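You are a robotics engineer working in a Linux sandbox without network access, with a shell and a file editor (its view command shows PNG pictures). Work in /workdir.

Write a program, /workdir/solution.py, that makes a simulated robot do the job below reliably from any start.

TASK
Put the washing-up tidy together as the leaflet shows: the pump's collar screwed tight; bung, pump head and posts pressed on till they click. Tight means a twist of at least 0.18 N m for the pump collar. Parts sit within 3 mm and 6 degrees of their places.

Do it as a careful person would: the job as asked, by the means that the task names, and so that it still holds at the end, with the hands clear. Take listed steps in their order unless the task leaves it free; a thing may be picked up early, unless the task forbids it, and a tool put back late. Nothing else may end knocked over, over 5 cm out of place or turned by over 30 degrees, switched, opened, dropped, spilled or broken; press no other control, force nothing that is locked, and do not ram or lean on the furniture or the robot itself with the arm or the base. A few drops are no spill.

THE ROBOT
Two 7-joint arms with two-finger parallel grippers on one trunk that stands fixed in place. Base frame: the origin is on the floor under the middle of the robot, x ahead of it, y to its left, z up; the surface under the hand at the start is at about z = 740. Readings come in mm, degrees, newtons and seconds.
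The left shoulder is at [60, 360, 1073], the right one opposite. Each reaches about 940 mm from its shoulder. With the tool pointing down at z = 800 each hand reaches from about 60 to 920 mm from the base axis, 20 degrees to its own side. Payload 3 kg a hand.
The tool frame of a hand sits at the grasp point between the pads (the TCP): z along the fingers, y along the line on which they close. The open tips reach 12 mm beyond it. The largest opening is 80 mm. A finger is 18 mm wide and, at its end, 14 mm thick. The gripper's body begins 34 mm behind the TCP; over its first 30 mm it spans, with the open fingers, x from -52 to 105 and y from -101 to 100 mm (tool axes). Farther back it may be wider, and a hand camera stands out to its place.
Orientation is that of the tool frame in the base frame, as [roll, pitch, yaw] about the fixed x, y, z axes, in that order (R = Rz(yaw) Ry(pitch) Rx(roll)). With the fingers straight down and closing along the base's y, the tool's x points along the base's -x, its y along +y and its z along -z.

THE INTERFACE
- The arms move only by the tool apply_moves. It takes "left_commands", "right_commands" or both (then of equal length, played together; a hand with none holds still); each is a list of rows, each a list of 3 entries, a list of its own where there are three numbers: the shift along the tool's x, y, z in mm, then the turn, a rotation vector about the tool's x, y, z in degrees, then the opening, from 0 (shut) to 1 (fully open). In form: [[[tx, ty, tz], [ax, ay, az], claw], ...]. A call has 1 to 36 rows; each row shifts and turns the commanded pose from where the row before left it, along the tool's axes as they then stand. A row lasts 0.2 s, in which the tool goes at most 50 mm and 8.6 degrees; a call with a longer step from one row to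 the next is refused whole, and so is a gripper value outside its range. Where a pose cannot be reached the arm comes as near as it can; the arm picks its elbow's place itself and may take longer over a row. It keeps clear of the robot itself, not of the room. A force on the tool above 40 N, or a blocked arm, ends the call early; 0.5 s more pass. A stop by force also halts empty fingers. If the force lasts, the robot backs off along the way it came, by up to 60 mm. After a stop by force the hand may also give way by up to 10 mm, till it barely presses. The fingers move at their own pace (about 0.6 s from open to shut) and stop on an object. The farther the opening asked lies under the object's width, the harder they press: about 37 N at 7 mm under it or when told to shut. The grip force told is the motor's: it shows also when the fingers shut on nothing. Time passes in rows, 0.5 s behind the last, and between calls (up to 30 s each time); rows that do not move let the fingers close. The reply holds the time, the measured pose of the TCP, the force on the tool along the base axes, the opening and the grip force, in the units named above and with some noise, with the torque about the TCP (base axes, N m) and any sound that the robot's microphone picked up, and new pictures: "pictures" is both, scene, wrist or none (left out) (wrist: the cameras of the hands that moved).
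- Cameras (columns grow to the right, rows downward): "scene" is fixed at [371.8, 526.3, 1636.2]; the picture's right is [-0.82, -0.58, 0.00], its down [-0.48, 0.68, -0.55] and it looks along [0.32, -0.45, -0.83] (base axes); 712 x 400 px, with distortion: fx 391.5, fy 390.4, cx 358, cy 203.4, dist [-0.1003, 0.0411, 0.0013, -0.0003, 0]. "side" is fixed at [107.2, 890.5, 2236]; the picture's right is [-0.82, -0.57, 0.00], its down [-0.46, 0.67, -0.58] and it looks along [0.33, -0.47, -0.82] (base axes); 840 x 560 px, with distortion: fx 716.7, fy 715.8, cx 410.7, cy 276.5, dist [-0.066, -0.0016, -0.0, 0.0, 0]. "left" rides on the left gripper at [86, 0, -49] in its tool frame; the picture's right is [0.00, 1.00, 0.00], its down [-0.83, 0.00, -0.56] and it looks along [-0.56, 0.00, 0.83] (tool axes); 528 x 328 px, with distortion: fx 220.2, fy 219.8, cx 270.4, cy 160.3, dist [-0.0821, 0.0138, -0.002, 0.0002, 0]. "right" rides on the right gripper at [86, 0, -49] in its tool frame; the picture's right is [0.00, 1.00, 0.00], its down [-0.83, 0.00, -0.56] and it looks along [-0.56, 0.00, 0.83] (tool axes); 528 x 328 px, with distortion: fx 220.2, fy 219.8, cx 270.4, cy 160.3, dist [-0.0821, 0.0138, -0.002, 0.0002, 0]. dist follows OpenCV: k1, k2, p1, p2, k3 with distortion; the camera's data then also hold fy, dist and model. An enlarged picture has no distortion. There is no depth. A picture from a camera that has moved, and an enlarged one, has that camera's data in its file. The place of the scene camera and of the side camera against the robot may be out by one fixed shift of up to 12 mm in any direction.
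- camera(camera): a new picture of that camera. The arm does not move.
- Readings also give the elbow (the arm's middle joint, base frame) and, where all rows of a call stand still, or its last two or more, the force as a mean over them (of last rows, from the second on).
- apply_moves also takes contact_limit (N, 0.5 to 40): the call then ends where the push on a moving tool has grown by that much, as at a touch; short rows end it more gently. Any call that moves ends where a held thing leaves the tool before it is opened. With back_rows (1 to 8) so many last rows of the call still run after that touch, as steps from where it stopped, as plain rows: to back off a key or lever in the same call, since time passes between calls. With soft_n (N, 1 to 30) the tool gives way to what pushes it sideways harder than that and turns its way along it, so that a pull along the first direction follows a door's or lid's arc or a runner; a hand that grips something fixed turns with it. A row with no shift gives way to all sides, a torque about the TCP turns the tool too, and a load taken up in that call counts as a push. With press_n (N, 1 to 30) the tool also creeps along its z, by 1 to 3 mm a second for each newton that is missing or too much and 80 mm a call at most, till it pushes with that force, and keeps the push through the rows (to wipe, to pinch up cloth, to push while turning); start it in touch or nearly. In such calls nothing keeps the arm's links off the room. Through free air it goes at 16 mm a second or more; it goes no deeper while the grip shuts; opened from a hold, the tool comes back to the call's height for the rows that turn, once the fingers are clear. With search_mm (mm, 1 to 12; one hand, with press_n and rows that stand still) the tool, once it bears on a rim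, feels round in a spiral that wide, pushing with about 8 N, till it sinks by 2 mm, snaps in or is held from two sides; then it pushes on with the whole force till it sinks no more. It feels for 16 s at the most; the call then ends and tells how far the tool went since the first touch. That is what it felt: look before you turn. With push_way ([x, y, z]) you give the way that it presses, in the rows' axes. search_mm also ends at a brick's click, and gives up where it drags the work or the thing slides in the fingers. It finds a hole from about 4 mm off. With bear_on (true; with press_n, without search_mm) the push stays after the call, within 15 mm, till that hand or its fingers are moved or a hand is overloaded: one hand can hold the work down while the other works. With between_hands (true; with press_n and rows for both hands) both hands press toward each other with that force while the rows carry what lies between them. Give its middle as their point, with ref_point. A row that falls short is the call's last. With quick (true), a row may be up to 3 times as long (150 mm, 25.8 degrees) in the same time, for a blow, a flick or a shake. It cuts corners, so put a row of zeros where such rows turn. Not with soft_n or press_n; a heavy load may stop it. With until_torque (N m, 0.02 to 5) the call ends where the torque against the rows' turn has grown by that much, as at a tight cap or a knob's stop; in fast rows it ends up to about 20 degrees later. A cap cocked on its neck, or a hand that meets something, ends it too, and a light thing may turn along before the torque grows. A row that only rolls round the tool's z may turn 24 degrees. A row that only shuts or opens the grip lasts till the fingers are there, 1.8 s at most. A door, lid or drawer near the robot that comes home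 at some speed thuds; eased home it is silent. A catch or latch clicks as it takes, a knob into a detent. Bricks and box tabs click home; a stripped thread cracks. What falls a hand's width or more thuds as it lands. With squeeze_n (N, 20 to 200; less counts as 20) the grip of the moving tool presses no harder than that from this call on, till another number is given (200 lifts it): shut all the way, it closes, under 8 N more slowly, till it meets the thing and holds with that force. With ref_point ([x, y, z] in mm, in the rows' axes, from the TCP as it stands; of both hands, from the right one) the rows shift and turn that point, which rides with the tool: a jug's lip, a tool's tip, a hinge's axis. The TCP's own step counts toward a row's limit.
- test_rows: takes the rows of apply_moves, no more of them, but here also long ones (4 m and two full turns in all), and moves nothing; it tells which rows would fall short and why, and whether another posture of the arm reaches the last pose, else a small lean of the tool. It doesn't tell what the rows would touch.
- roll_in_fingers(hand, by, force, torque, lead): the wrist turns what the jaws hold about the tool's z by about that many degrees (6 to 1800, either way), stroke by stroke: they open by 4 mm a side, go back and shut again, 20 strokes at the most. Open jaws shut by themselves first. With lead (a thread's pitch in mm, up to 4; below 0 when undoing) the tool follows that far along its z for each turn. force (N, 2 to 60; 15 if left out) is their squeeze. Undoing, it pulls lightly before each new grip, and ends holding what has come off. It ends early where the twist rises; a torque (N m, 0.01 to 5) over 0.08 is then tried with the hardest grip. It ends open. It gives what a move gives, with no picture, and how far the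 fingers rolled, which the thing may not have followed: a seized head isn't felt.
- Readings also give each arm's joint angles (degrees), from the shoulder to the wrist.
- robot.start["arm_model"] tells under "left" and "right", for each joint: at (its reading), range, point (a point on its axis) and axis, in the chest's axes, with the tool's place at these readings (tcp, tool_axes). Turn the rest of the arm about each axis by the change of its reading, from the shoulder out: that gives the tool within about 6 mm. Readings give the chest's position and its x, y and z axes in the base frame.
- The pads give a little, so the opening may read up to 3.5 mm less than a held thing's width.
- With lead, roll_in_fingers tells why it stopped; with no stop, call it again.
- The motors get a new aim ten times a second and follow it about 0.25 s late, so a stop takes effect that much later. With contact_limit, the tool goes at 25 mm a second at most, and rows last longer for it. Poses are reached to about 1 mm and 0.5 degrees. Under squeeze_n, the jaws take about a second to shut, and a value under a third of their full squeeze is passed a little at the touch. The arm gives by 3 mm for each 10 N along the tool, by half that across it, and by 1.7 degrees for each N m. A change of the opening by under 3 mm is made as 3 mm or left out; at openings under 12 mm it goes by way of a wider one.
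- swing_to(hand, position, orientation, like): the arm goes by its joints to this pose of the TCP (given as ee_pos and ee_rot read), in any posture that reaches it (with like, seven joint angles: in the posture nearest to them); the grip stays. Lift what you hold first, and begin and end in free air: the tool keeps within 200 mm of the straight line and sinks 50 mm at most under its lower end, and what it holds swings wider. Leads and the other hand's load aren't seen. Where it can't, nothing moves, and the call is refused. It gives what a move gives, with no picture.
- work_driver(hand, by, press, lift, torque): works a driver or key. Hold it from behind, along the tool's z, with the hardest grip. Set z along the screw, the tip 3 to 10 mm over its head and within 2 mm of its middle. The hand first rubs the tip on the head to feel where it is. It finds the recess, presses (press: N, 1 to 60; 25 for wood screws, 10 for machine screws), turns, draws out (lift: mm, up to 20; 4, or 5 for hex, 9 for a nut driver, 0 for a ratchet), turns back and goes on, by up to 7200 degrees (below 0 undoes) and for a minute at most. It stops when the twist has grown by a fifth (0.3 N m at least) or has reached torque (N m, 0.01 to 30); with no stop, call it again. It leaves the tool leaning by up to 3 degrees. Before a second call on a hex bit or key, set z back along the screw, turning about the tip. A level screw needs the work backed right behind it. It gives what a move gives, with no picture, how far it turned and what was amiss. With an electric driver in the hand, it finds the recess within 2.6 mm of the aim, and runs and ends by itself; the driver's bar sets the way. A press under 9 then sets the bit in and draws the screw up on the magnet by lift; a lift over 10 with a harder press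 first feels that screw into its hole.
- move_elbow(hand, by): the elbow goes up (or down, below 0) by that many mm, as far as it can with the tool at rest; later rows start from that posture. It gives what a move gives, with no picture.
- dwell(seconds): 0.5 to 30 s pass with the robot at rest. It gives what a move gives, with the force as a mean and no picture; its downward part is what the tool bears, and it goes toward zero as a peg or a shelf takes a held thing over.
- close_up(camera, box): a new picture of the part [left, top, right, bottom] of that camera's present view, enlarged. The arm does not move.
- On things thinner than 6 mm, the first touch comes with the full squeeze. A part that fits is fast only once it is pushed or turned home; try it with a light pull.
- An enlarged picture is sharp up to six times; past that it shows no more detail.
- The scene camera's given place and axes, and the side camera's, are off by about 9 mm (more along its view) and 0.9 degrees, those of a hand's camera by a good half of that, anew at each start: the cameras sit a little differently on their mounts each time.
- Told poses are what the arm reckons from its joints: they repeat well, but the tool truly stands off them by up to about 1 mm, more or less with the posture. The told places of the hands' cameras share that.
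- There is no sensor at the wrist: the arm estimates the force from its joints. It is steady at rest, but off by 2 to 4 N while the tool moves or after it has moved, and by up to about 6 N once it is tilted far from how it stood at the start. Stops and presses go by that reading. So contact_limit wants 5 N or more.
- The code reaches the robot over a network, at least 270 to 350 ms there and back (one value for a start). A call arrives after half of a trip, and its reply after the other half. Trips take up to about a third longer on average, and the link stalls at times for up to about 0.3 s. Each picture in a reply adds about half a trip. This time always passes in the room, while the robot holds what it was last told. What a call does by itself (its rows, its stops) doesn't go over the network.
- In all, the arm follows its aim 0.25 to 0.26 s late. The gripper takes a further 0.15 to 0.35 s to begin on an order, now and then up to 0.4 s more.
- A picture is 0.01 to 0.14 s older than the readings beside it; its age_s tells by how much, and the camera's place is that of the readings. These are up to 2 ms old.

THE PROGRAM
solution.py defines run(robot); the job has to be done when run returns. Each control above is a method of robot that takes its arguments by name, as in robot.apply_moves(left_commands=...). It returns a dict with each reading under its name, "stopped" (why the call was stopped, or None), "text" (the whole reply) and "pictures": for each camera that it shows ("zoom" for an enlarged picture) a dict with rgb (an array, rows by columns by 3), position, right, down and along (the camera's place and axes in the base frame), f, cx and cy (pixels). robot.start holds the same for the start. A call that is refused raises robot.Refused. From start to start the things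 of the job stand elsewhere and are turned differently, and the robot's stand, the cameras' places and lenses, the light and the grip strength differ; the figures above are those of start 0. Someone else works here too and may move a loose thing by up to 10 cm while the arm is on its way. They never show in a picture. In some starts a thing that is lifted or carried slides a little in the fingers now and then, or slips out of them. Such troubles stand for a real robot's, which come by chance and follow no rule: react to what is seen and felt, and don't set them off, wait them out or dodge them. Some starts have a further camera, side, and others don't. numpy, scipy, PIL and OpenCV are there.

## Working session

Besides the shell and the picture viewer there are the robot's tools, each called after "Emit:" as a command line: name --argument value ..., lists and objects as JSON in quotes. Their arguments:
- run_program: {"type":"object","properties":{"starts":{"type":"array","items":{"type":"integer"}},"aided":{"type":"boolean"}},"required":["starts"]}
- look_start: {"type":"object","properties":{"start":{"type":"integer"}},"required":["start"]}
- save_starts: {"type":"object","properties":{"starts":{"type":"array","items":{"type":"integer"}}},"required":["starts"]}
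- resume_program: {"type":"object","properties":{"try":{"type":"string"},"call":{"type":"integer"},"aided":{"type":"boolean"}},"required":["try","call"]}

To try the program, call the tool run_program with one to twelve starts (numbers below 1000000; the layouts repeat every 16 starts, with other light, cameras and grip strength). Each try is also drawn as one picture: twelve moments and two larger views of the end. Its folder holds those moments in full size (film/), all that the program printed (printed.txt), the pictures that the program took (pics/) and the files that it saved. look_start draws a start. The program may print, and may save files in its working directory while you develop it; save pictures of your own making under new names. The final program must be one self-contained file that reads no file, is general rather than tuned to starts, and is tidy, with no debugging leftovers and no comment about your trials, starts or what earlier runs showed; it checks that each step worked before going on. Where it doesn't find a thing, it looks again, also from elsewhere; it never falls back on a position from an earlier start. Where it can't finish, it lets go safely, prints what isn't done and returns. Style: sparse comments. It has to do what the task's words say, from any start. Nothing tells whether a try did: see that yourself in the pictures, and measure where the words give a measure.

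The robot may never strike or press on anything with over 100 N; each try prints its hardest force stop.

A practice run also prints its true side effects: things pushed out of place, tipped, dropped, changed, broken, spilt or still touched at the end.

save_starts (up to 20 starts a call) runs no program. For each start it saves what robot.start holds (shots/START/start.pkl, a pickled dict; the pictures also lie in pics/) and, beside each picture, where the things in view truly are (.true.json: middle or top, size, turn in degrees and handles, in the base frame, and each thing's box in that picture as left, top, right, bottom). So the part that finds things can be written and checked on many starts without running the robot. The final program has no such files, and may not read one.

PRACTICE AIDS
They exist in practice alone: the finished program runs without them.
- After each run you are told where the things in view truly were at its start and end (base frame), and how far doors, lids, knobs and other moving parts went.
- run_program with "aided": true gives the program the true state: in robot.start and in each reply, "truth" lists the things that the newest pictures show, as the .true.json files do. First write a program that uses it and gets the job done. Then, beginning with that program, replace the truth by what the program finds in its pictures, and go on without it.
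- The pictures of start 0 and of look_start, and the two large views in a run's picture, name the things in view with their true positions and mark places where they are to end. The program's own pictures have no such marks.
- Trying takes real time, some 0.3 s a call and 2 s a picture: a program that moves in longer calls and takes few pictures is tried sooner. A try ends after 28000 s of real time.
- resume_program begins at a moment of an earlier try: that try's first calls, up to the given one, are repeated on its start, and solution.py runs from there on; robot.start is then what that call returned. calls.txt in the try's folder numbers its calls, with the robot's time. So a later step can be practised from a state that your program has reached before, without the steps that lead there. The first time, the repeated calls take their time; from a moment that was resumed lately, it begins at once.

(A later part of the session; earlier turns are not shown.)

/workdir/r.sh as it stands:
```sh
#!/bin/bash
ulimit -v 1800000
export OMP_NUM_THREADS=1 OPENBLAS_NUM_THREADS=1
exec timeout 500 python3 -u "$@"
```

View /workdir/runs/053_start217/film.png

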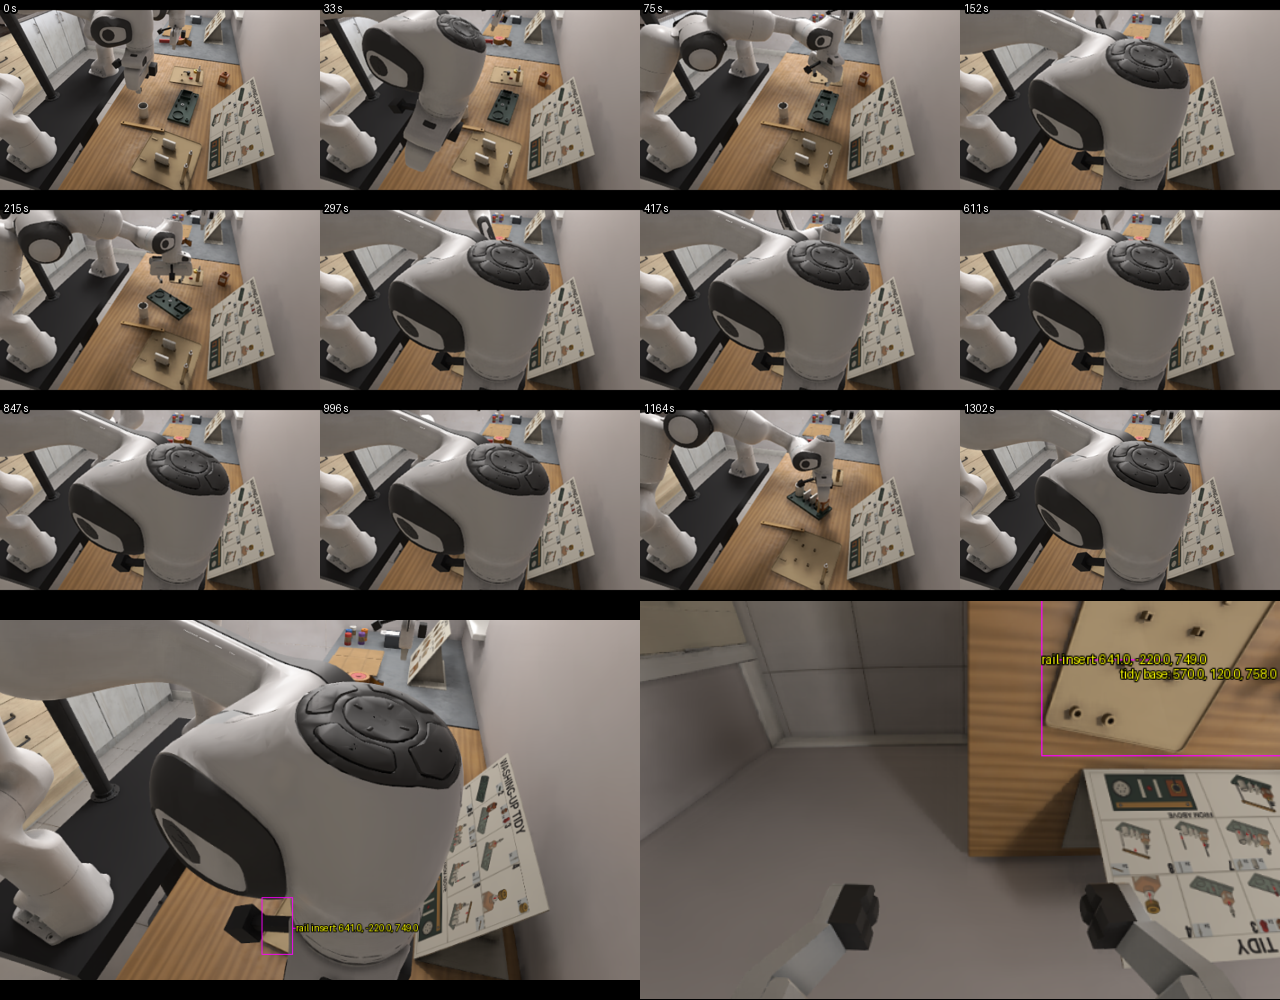

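View /workdir/runs/053_start219/film.png

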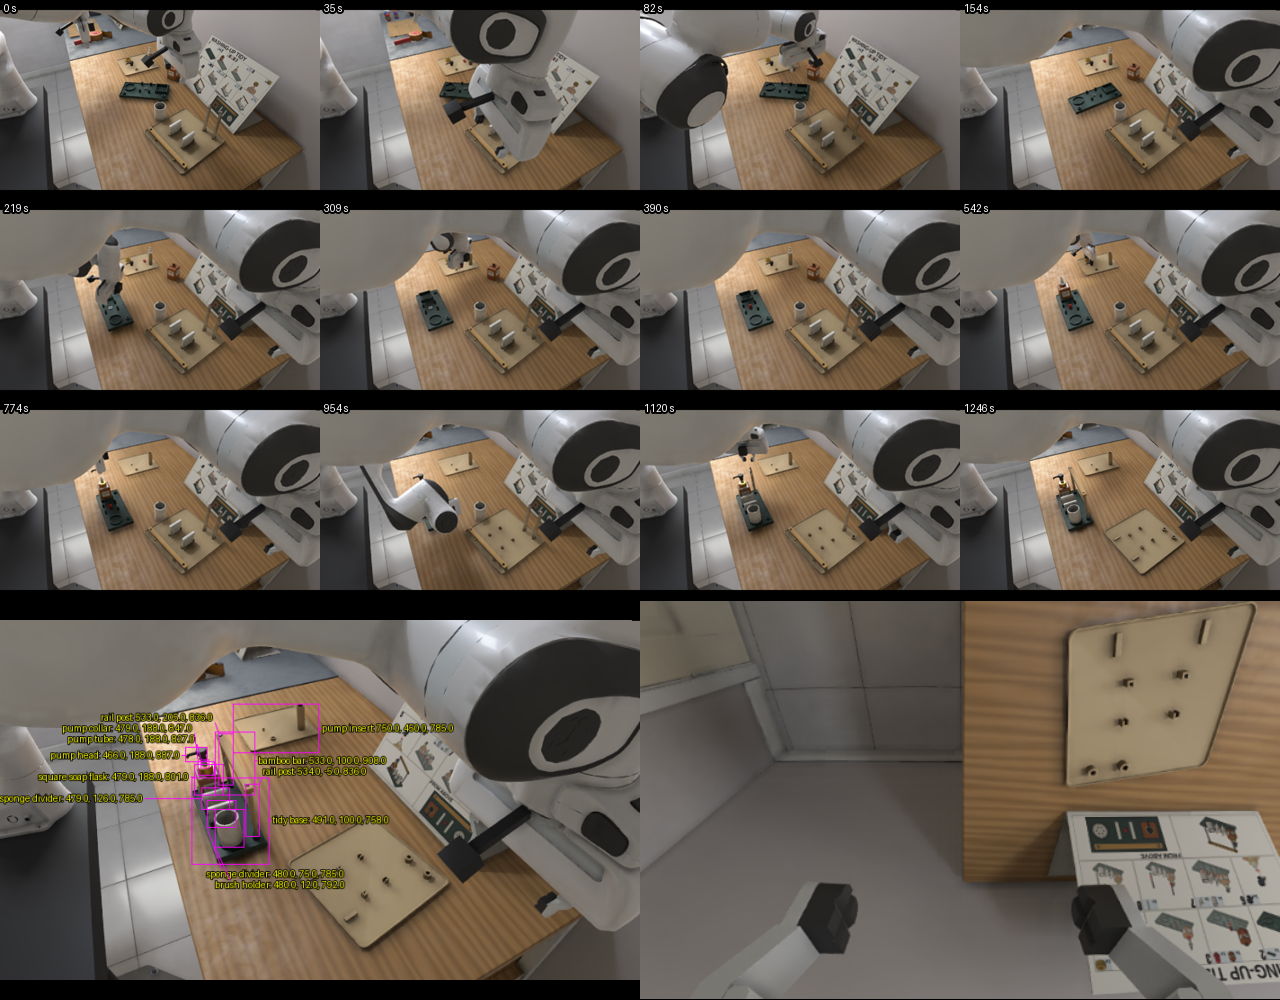

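```bash
cd /workdir; cat pv.py; ls runs/053_start217/pics | tail -6; grep -n close_up runs/053_start217/calls.txt | tail -4
```

```text
import sys,glob,cv2,numpy as np
d=glob.glob(f'/workdir/runs/{sys.argv[1]}*')[0]; ims=[]
calls=[int(l.split()[0]) for l in open(d+'/calls.txt') if 'close_up' in l]
pics=sorted(glob.glob(d+'/pics/*_zoom.png'),key=lambda p:int(p.split('/')[-1].split('_')[0]))
print(len(calls),len(pics))
for n in sys.argv[2:]:
    im=cv2.imread(pics[calls.index(int(n))])
    im=cv2.resize(im,(640,398),interpolation=cv2.INTER_CUBIC)[::-1,::-1].copy(); cv2.putText(im,n,(3,16),0,.6,(0,255,255),1); ims.append(im)
cols=2 if len(ims)<=4 else 3
while len(ims)%cols: ims.append(ims[0]*0)
cv2.imwrite('/workdir/v/a.png',np.vstack([np.hstack(ims[i:i+cols]) for i in range(0,len(ims),cols)]))
676_zoom.json
676_zoom.png
679_zoom.json
679_zoom.png
685_zoom.json
685_zoom.png
611:611 1266.3 s close_up
621:621 1282.2 s close_up
624:624 1286.9 s close_up
629:629 1296.9 s close_up
```

```bash
cd /workdir; ./r.sh pv.py 053_start217 624 629
```

```text
107 107
```

View /workdir/v/a.png

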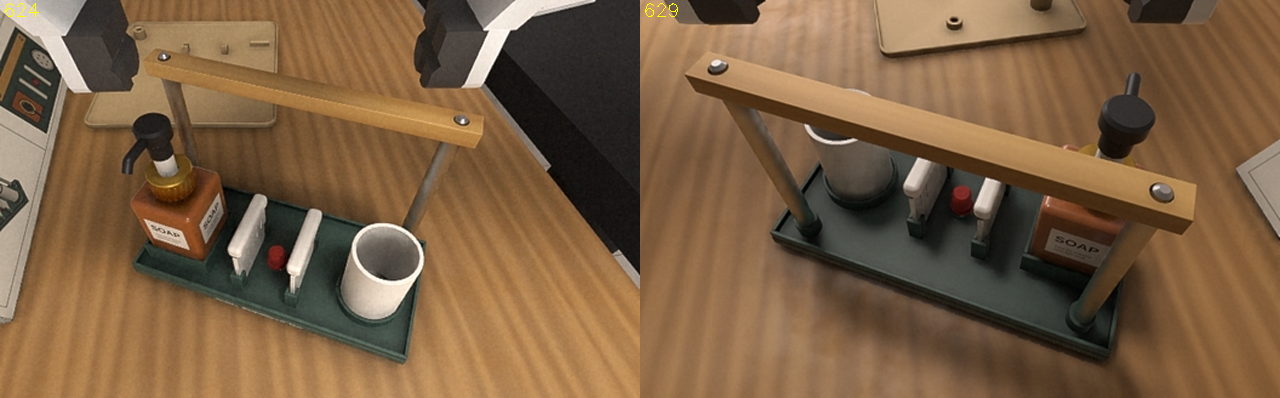

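Emit:
run_program --starts '[220,221,222,223,224]'

```text
start 220: the program ran to its end; ended at 1073 s after 526 calls; force stops 0; side effects: none; picture: runs/054_start220/film.png
truly, at the start (base frame, mm): tidy base middle [679.0, 161.0, 758.0], turned 97.0 degrees; square soap flask middle [527.0, 308.0, 788.0], turned -23.0 degrees; pump tube middle [780.0, 448.0, 809.0], turned -93.0 degrees; sponge divider middle [665.0, -122.0, 777.0], turned -95.0 degrees; sponge divider middle [658.0, -202.0, 777.0], turned -95.0 degrees; brush holder middle [818.0, 61.0, 779.0], turned 2.0 degrees; bamboo bar middle [580.0, -156.0, 758.0], turned -95.0 degrees; pump collar middle [695.0, 557.0, 754.0], turned 14.0 degrees; pump head middle [651.0, 452.0, 759.0], turned -91.0 degrees; drain bung middle [717.0, 480.0, 754.0], turned -60.0 degrees; rail post middle [769.0, -201.0, 827.0], turned -95.0 degrees; rail post middle [764.0, -255.0, 827.0], turned -95.0 degrees; pump insert middle [708.0, 502.0, 785.0], turned -93.0 degrees; rail insert middle [676.0, -163.0, 749.0], turned -95.0 degrees
truly, at the end (base frame, mm): tidy base middle [549.0, 100.0, 758.0], turned 180.0 degrees; square soap flask middle [637.0, 112.0, 801.0], turned -1.0 degrees; pump tube middle [638.0, 112.0, 827.0], turned -137.0 degrees; sponge divider middle [689.0, -80.0, 749.0], turned -86.0 degrees; sponge divider middle [575.0, 112.0, 785.0], turned 0.0 degrees; brush holder middle [818.0, 61.0, 779.0], turned 2.0 degrees; bamboo bar middle [577.0, -155.0, 758.0], turned -92.0 degrees; pump collar middle [637.0, 112.0, 847.0], turned -125.0 degrees; pump head middle [638.0, 124.0, 887.0], turned 178.0 degrees; drain bung middle [549.0, 112.0, 767.0], turned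 30.0 degrees; rail post middle [769.0, -200.0, 827.0], turned -95.0 degrees; rail post middle [765.0, -255.0, 827.0], turned -95.0 degrees; pump insert middle [708.0, 502.0, 785.0], turned -93.0 degrees
Trying again: the base was not where it had been seen
Trying again: the divider slipped out of the fingers
Trying again: the divider lies where neither hand can take it
Trying again: the divider lies where neither hand can take it
Trying again: the divider lies where neither hand can take it
Trying again: the divider lies where neither hand can take it
Trying again: the divider lies where neither hand can take it
Not done: divider, cup, post, post, bar.

start 221: the program ran to its end; ended at 1005 s after 508 calls; force stops 0; side effects: none; picture: runs/054_start221/film.png
truly, at the start (base frame, mm): tidy base middle [722.0, 75.0, 758.0], turned 97.0 degrees; square soap flask middle [885.0, 255.0, 788.0], turned 62.0 degrees; pump tube middle [841.0, 355.0, 809.0], turned -90.0 degrees; sponge divider middle [743.0, -237.0, 777.0], turned -84.0 degrees; sponge divider middle [752.0, -316.0, 777.0], turned -84.0 degrees; brush holder middle [846.0, -8.0, 779.0], turned 23.0 degrees; bamboo bar middle [669.0, -164.0, 755.0], turned -14.0 degrees; pump collar middle [713.0, 464.0, 754.0], turned -113.0 degrees; pump head middle [708.0, 349.0, 759.0], turned -115.0 degrees; drain bung middle [773.0, 375.0, 753.0], turned -154.0 degrees; rail post middle [860.0, -294.0, 827.0], turned -84.0 degrees; rail post middle [866.0, -349.0, 827.0], turned -84.0 degrees; rail insert middle [762.0, -275.0, 749.0], turned -84.0 degrees; pump insert middle [766.0, 405.0, 785.0], turned -90.0 degrees
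truly, at the end (base frame, mm): tidy base middle [550.0, 61.0, 758.0], turned 150.0 degrees; square soap flask middle [632.0, 28.0, 801.0], turned -30.0 degrees; pump tube middle [632.0, 28.0, 827.0], turned 136.0 degrees; sponge divider middle [578.0, 59.0, 785.0], turned -30.0 degrees; sponge divider middle [534.0, 83.0, 785.0], turned -29.0 degrees; brush holder middle [480.0, 115.0, 792.0], turned 106.0 degrees; bamboo bar middle [529.0, 24.0, 908.0], turned 151.0 degrees; pump collar middle [632.0, 28.0, 847.0], turned -117.0 degrees; pump head middle [638.0, 39.0, 887.0], turned 151.0 degrees; drain bung middle [556.0, 71.0, 767.0], turned 47.0 degrees; rail post middle [620.0, -28.0, 836.0], turned -30.0 degrees; rail post middle [438.0, 76.0, 836.0], turned 60.0 degrees; pump insert middle [766.0, 405.0, 785.0], turned -90.0 degrees; rail insert middle [762.0, -275.0, 749.0], turned -84.0 degrees
The tidy is assembled.

start 222: the program ran to its end; ended at 1032 s after 514 calls; force stops 0; side effects: none; picture: runs/054_start222/film.png
truly, at the start (base frame, mm): tidy base middle [623.0, -3.0, 758.0], turned 0.0 degrees; square soap flask middle [526.0, 179.0, 788.0], turned 1.0 degrees; pump tube middle [734.0, 321.0, 809.0], turned -79.0 degrees; sponge divider middle [609.0, -301.0, 777.0], turned -78.0 degrees; sponge divider middle [625.0, -379.0, 777.0], turned -78.0 degrees; brush holder middle [671.0, -228.0, 784.0], turned -96.0 degrees; bamboo bar middle [536.0, -356.0, 758.0], turned -78.0 degrees; pump collar middle [611.0, 409.0, 754.0], turned -79.0 degrees; pump head middle [673.0, 411.0, 759.0], turned -88.0 degrees; drain bung middle [647.0, 338.0, 753.0], turned -17.0 degrees; rail post middle [731.0, -347.0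, 827.0], turned -78.0 degrees; rail post middle [742.0, -401.0, 827.0], turned -78.0 degrees; pump insert middle [651.0, 356.0, 785.0], turned -79.0 degrees; rail insert middle [631.0, -337.0, 749.0], turned -78.0 degrees
truly, at the end (base frame, mm): tidy base middle [526.0, -18.0, 758.0], turned 0.0 degrees; square soap flask middle [438.0, -29.0, 801.0], turned -91.0 degrees; pump tube middle [437.0, -29.0, 827.0], turned -89.0 degrees; sponge divider middle [501.0, -30.0, 785.0], turned 0.0 degrees; sponge divider middle [551.0, -29.0, 785.0], turned 179.0 degrees; brush holder middle [614.0, -30.0, 792.0], turned -89.0 degrees; bamboo bar middle [526.0, 24.0, 908.0], turned 0.0 degrees; pump collar middle [438.0, -29.0, 847.0], turned -85.0 degrees; pump head middle [438.0, -42.0, 887.0], turned 1.0 degrees; drain bung middle [526.0, -30.0, 767.0], turned 122.0 degrees; rail post middle [631.0, 24.0, 836.0], turned -71.0 degrees; rail post middle [421.0, 25.0, 836.0], turned -40.0 degrees; pump insert middle [651.0, 356.0, 785.0], turned -79.0 degrees; rail insert middle [631.0, -337.0, 749.0], turned -78.0 degrees
The tidy is assembled.

start 223: the program ran to its end; ended at 1924 s after 1074 calls; force stops 0; side effects: none; picture: runs/054_start223/film.png
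truly, at the start (base frame, mm): tidy base middle [596.0, 146.0, 758.0], turned -71.0 degrees; square soap flask middle [742.0, 485.0, 793.0], turned -102.0 degrees; pump tube middle [727.0, 386.0, 809.0], turned -102.0 degrees; sponge divider middle [609.0, -203.0, 777.0], turned -100.0 degrees; sponge divider middle [595.0, -282.0, 777.0], turned -100.0 degrees; brush holder middle [677.0, -54.0, 779.0], turned -86.0 degrees; bamboo bar middle [521.0, -229.0, 758.0], turned -100.0 degrees; pump collar middle [677.0, 499.0, 754.0], turned -153.0 degrees; pump head middle [611.0, 455.0, 759.0], turned -102.0 degrees; drain bung middle [627.0, 412.0, 754.0], turned -170.0 degrees; rail post middle [706.0, -291.0, 827.0], turned -100.0 degrees; rail post middle [696.0, -345.0, 827.0], turned -100.0 degrees; rail insert middle [617.0, -245.0, 749.0], turned -100.0 degrees; pump insert middle [663.0, 450.0, 785.0], turned -102.0 degrees; tidy leaflet middle [915.0, -75.0, 873.0], turned -90.0 degrees
truly, at the end (base frame, mm): tidy base middle [490.0, 119.0, 758.0], turned -90.0 degrees; square soap flask middle [478.0, 207.0, 801.0], turned -91.0 degrees; pump tube middle [478.0, 207.0, 827.0], turned 175.0 degrees; sponge divider middle [478.0, 145.0, 785.0], turned -90.0 degrees; sponge divider middle [478.0, 95.0, 785.0], turned 90.0 degrees; brush holder middle [477.0, 31.0, 792.0], turned 56.0 degrees; bamboo bar middle [690.0, 15.0, 746.0], turned -120.0 degrees; pump collar middle [478.0, 207.0, 847.0], turned -82.0 degrees; pump head middle [465.0, 207.0, 887.0], turned -89.0 degrees; drain bung middle [478.0, 119.0, 767.0], turned 30.0 degrees; rail post middle [532.0, 224.0, 836.0], turned 28.0 degrees; rail post middle [498.0, 56.0, 803.0], turned 40.0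 degrees; pump insert middle [664.0, 450.0, 785.0], turned -102.0 degrees; rail insert middle [617.0, -245.0, 749.0], turned -100.0 degrees
Trying again: the hand missed the collar
Trying again: the post slipped out of the fingers
Trying again: the post was not where it had been seen
Trying again: the post is not seen in its place
Trying again: the post was not found
Trying again: the post was not found
Trying again: the post was not found
Trying again: the post was not found
Trying again: the post lies where neither hand can take it
Trying again: the post was not where it had been seen
Trying again: the post was not found
Trying again: the post was not found
Trying again: the post was not where it had been seen
Not done: post, bar.

start 224: the program ran to its end; ended at 1019 s after 509 calls; force stops 0; side effects: none; picture: runs/054_start224/film.png
truly, at the start (base frame, mm): tidy base middle [735.0, 61.0, 758.0], turned -176.0 degrees; square soap flask middle [853.0, 253.0, 788.0], turned -67.0 degrees; pump tube middle [826.0, 386.0, 809.0], turned -100.0 degrees; sponge divider middle [730.0, -200.0, 777.0], turned -98.0 degrees; sponge divider middle [718.0, -279.0, 777.0], turned -98.0 degrees; brush holder middle [822.0, -193.0, 784.0], turned -98.0 degrees; bamboo bar middle [725.0, -43.0, 746.0], turned 2.0 degrees; pump collar middle [731.0, 508.0, 754.0], turned 165.0 degrees; pump head middle [708.0, 452.0, 759.0], turned -100.0 degrees; drain bung middle [772.0, 405.0, 754.0], turned -176.0 degrees; rail post middle [828.0, -285.0, 827.0], turned -98.0 degrees; rail post middle [820.0, -340.0, 827.0], turned -98.0 degrees; rail insert middle [739.0, -242.0, 749.0], turned -98.0 degrees; tidy leaflet middle [1024.0, -52.0,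 873.0], turned -90.0 degrees
truly, at the end (base frame, mm): tidy base middle [491.0, -100.0, 758.0], turned -90.0 degrees; square soap flask middle [479.0, -12.0, 801.0], turned -1.0 degrees; pump tube middle [479.0, -12.0, 827.0], turned 146.0 degrees; sponge divider middle [478.0, -76.0, 785.0], turned -90.0 degrees; sponge divider middle [479.0, -125.0, 785.0], turned 90.0 degrees; brush holder middle [479.0, -188.0, 792.0], turned -31.0 degrees; bamboo bar middle [533.0, -100.0, 908.0], turned 90.0 degrees; pump collar middle [479.0, -12.0, 847.0], turned 102.0 degrees; pump head middle [466.0, -12.0, 887.0], turned -90.0 degrees; drain bung middle [479.0, -100.0, 767.0], turned 16.0 degrees; rail post middle [533.0, -205.0, 836.0], turned -15.0 degrees; rail post middle [533.0, 5.0, 836.0], turned -45.0 degrees; pump insert middle [761.0, 448.0, 785.0], turned -100.0 degrees; rail insert middle [739.0, -242.0, 749.0], turned -98.0 degrees
Trying again: the base slipped out of the fingers
The tidy is assembled.
```

View /workdir/runs/054_start220/film.png

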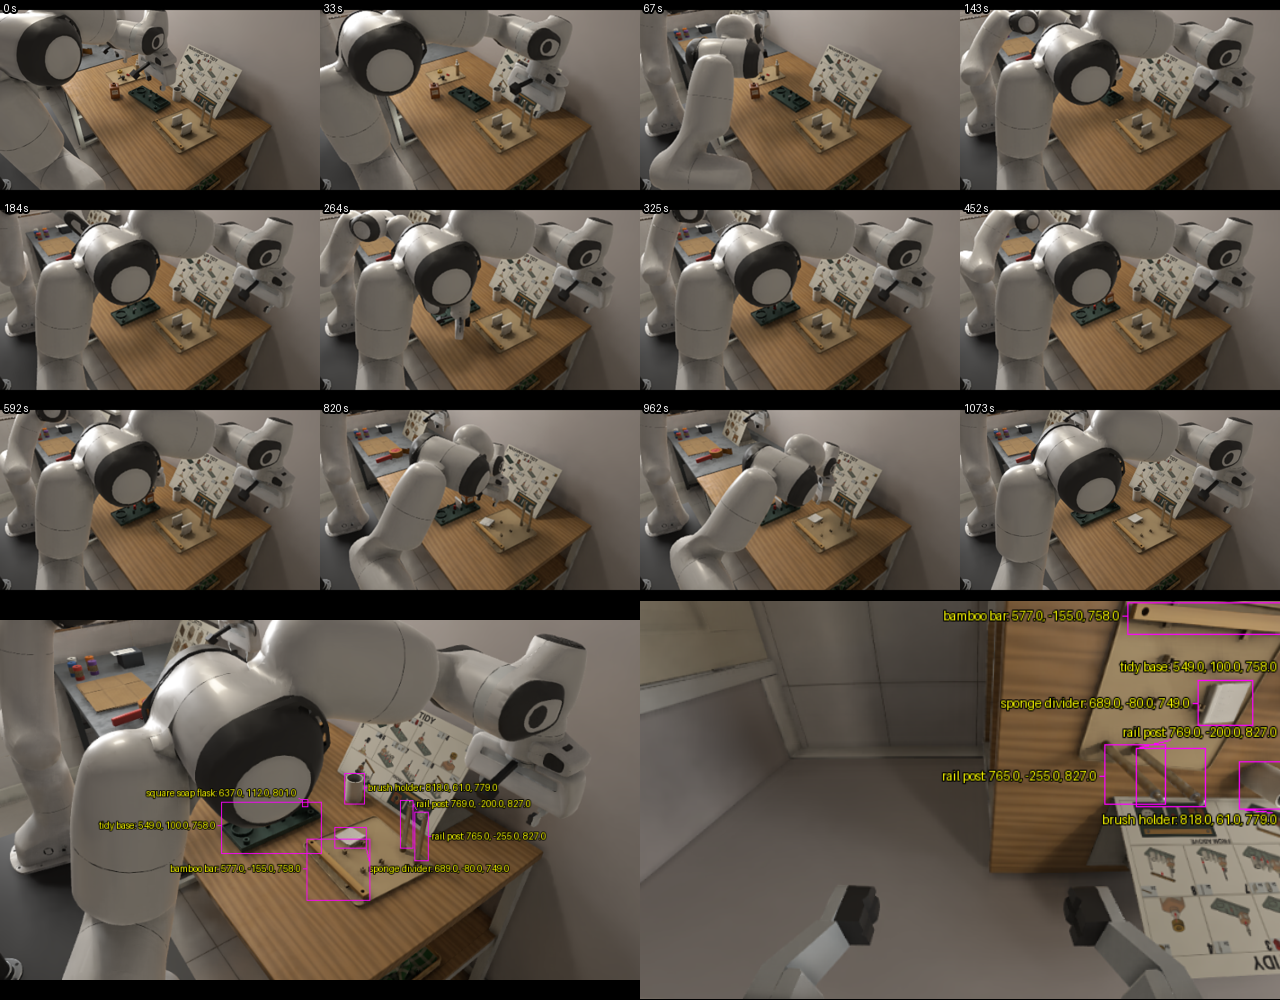

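View /workdir/runs/054_start223/film.png

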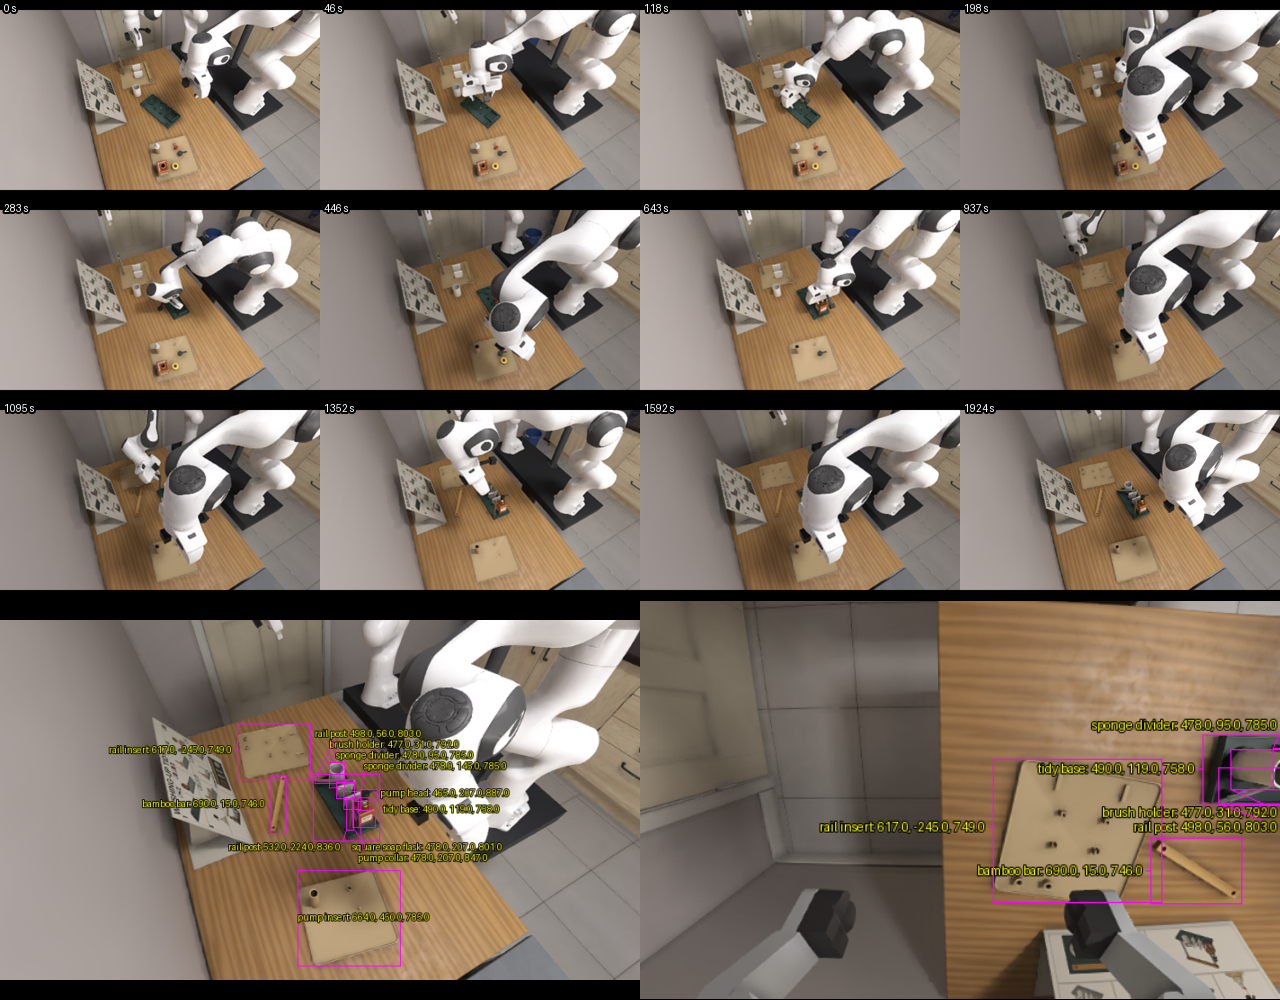

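```bash
cd /workdir; tail -75 runs/054_start220/calls.txt | cut -c1-150; cat fv.py
```

```text
452 933.3 s apply_moves
453 934.4 s apply_moves
454 935.4 s apply_moves
455 936.5 s apply_moves
456 940.3 s apply_moves
457 943.2 s apply_moves
458 945.6 s apply_moves
459 946.2 s test_rows
460 948.9 s apply_moves
461 949.2 s close_up
462 949.9 s test_rows
463 952.7 s apply_moves
464 953.1 s close_up
465 959.0 s test_rows
466 961.9 s apply_moves
467 962.2 s close_up
468 962.9 s test_rows
469 965.8 s apply_moves
470 966.2 s close_up
471 971.4 s test_rows
472 974.2 s apply_moves
473 974.6 s close_up
474 975.3 s test_rows
475 978.1 s apply_moves
476 978.5 s close_up
477 983.6 s test_rows
478 986.4 s apply_moves
479 986.8 s close_up
480 987.4 s test_rows
481 990.3 s apply_moves
482 990.7 s close_up
483 995.6 s test_rows
484 998.5 s apply_moves
485 998.9 s close_up
486 999.5 s test_rows
487 1002.3 s apply_moves
488 1002.7 s close_up
489 1006.6 s test_rows
490 1009.5 s apply_moves
491 1009.9 s close_up
492 1010.5 s test_rows
493 1013.4 s apply_moves
494 1013.7 s close_up
495 1017.5 s test_rows
496 1020.3 s apply_moves
497 1020.7 s close_up
498 1021.3 s test_rows
499 1024.2 s apply_moves
500 1024.6 s close_up
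501 1027.9 s test_rows
502 1030.8 s apply_moves
503 1031.2 s close_up
504 1031.8 s test_rows
505 1034.7 s apply_moves
506 1035.1 s close_up
507 1038.6 s test_rows
508 1041.5 s apply_moves
509 1041.8 s close_up
510 1042.4 s test_rows
511 1045.3 s apply_moves
512 1045.7 s close_up
513 1048.9 s test_rows
514 1051.7 s apply_moves
515 1052.1 s close_up
516 1052.8 s test_rows
517 1055.6 s apply_moves
518 1056.0 s close_up
519 1059.3 s test_rows
520 1062.2 s apply_moves
521 1062.5 s close_up
522 1063.2 s test_rows
523 1066.0 s apply_moves
524 1066.4 s close_up
525 1069.7 s test_rows
526 1073.0 s apply_moves
from lib import *
def final_views(run):
    d=glob.glob(f'/workdir/runs/{run}*')[0]
    calls=[int(l.split()[0]) for l in open(d+'/calls.txt') if 'close_up' in l]
    pics=sorted(glob.glob(d+'/pics/*_zoom.png'),key=lambda p:int(p.split('/')[-1].split('_')[0]))
    def get(n,lens):
        p=pics[calls.index(n)]; j=json.load(open(p[:-4]+'.json')); j['rgb']=cv2.imread(p)[:,:,::-1]
        return View(j,lens,[])
    return get
```

```bash
cd /workdir; grep close_up runs/054_start220/calls.txt | awk '$2>740' | tr '\n' ';' | sed 's/ s close_up//g'; echo; ./r.sh pv.py 054_start220 $(grep close_up runs/054_start220/calls.txt | awk '$2>770 && $2<970 {print $1}' | awk 'NR%3==1' | tail -9); cp v/a.png v/b.png; grep close_up runs/054_start223/calls.txt | awk '$2>960 && $2<1500' | tr '\n' ';' | sed 's/ s close_up//g'
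```

```text
372 765.3;383 782.9;388 795.7;393 806.0;396 809.8;399 824.2;413 853.6;416 859.1;421 872.9;424 876.7;427 885.0;438 905.0;441 908.9;444 916.0;447 919.9;450 930.9;461 949.2;464 953.1;467 962.2;470 966.2;473 974.6;476 978.5;479 986.8;482 990.7;485 998.9;488 1002.7;491 1009.9;494 1013.7;497 1020.7;500 1024.6;503 1031.2;506 1035.1;509 1041.8;512 1045.7;515 1052.1;518 1056.0;521 1062.5;524 1066.4;
111 111
490 969.5;493 973.2;496 985.2;508 1005.7;513 1014.5;518 1027.5;523 1037.1;526 1040.9;529 1048.9;541 1072.2;550 1083.8;587 1130.8;643 1218.7;648 1229.4;653 1240.0;656 1244.4;659 1249.7;664 1263.1;669 1273.4;672 1277.7;675 1283.1;678 1288.4;679 1288.9;680 1289.4;681 1289.9;684 1293.4;685 1293.9;686 1294.3;687 1294.8;690 1298.1;691 1298.6;692 1299.1;693 1299.6;696 1303.8;697 1304.2;698 1304.8;699 1305.2;702 1308.9;703 1309.4;704 1310.0;705 1310.4;708 1313.7;709 1314.2;710 1314.7;711 1315.2;714 1346.9;715 1347.3;716 1347.9;717 1348.4;720 1351.9;721 1352.4;722 1352.9;723 1353.4;726 1356.6;727 1357.1;728 1357.6;729 1358.1;734 1365.2;735 1365.7;736 1366.2;737 1366.7;740 1370.1;741 1370.6;742 1371.1;743 1371.6;746 1374.9;747 1375.4;748 1375.9;749 1376.4;754 1412.2;755 1412.7;756 1413.2;757 1413.7;760 1417.2;761 1417.6;762 1418.2;763 1418.6;766 1421.9;767 1422.4;768 1422.9;769 1423.4;772 1427.8;773 1428.2;774 1428.7;775 1429.3;778 1432.8;779 1433.3;780 1433.8;781 1434.3;784 1437.8;785 1438.2;786 1438.8;787 1439.2;790 1471.9;791 1472.4;792 1472.9;793 1473.4;796 1476.9;797 1477.3;798 1477.9;799 1478.4;802 1481.7;803 1482.2;804 1482.7;805 1483.2;808 1486.7;809 1487.2;810 1487.7;811 1488.1;814 1491.6;815 1492.1;816 1492.6;817 1493.0;820 1496.3;821 1496.8;822 1497.3;823 1497.8;
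```

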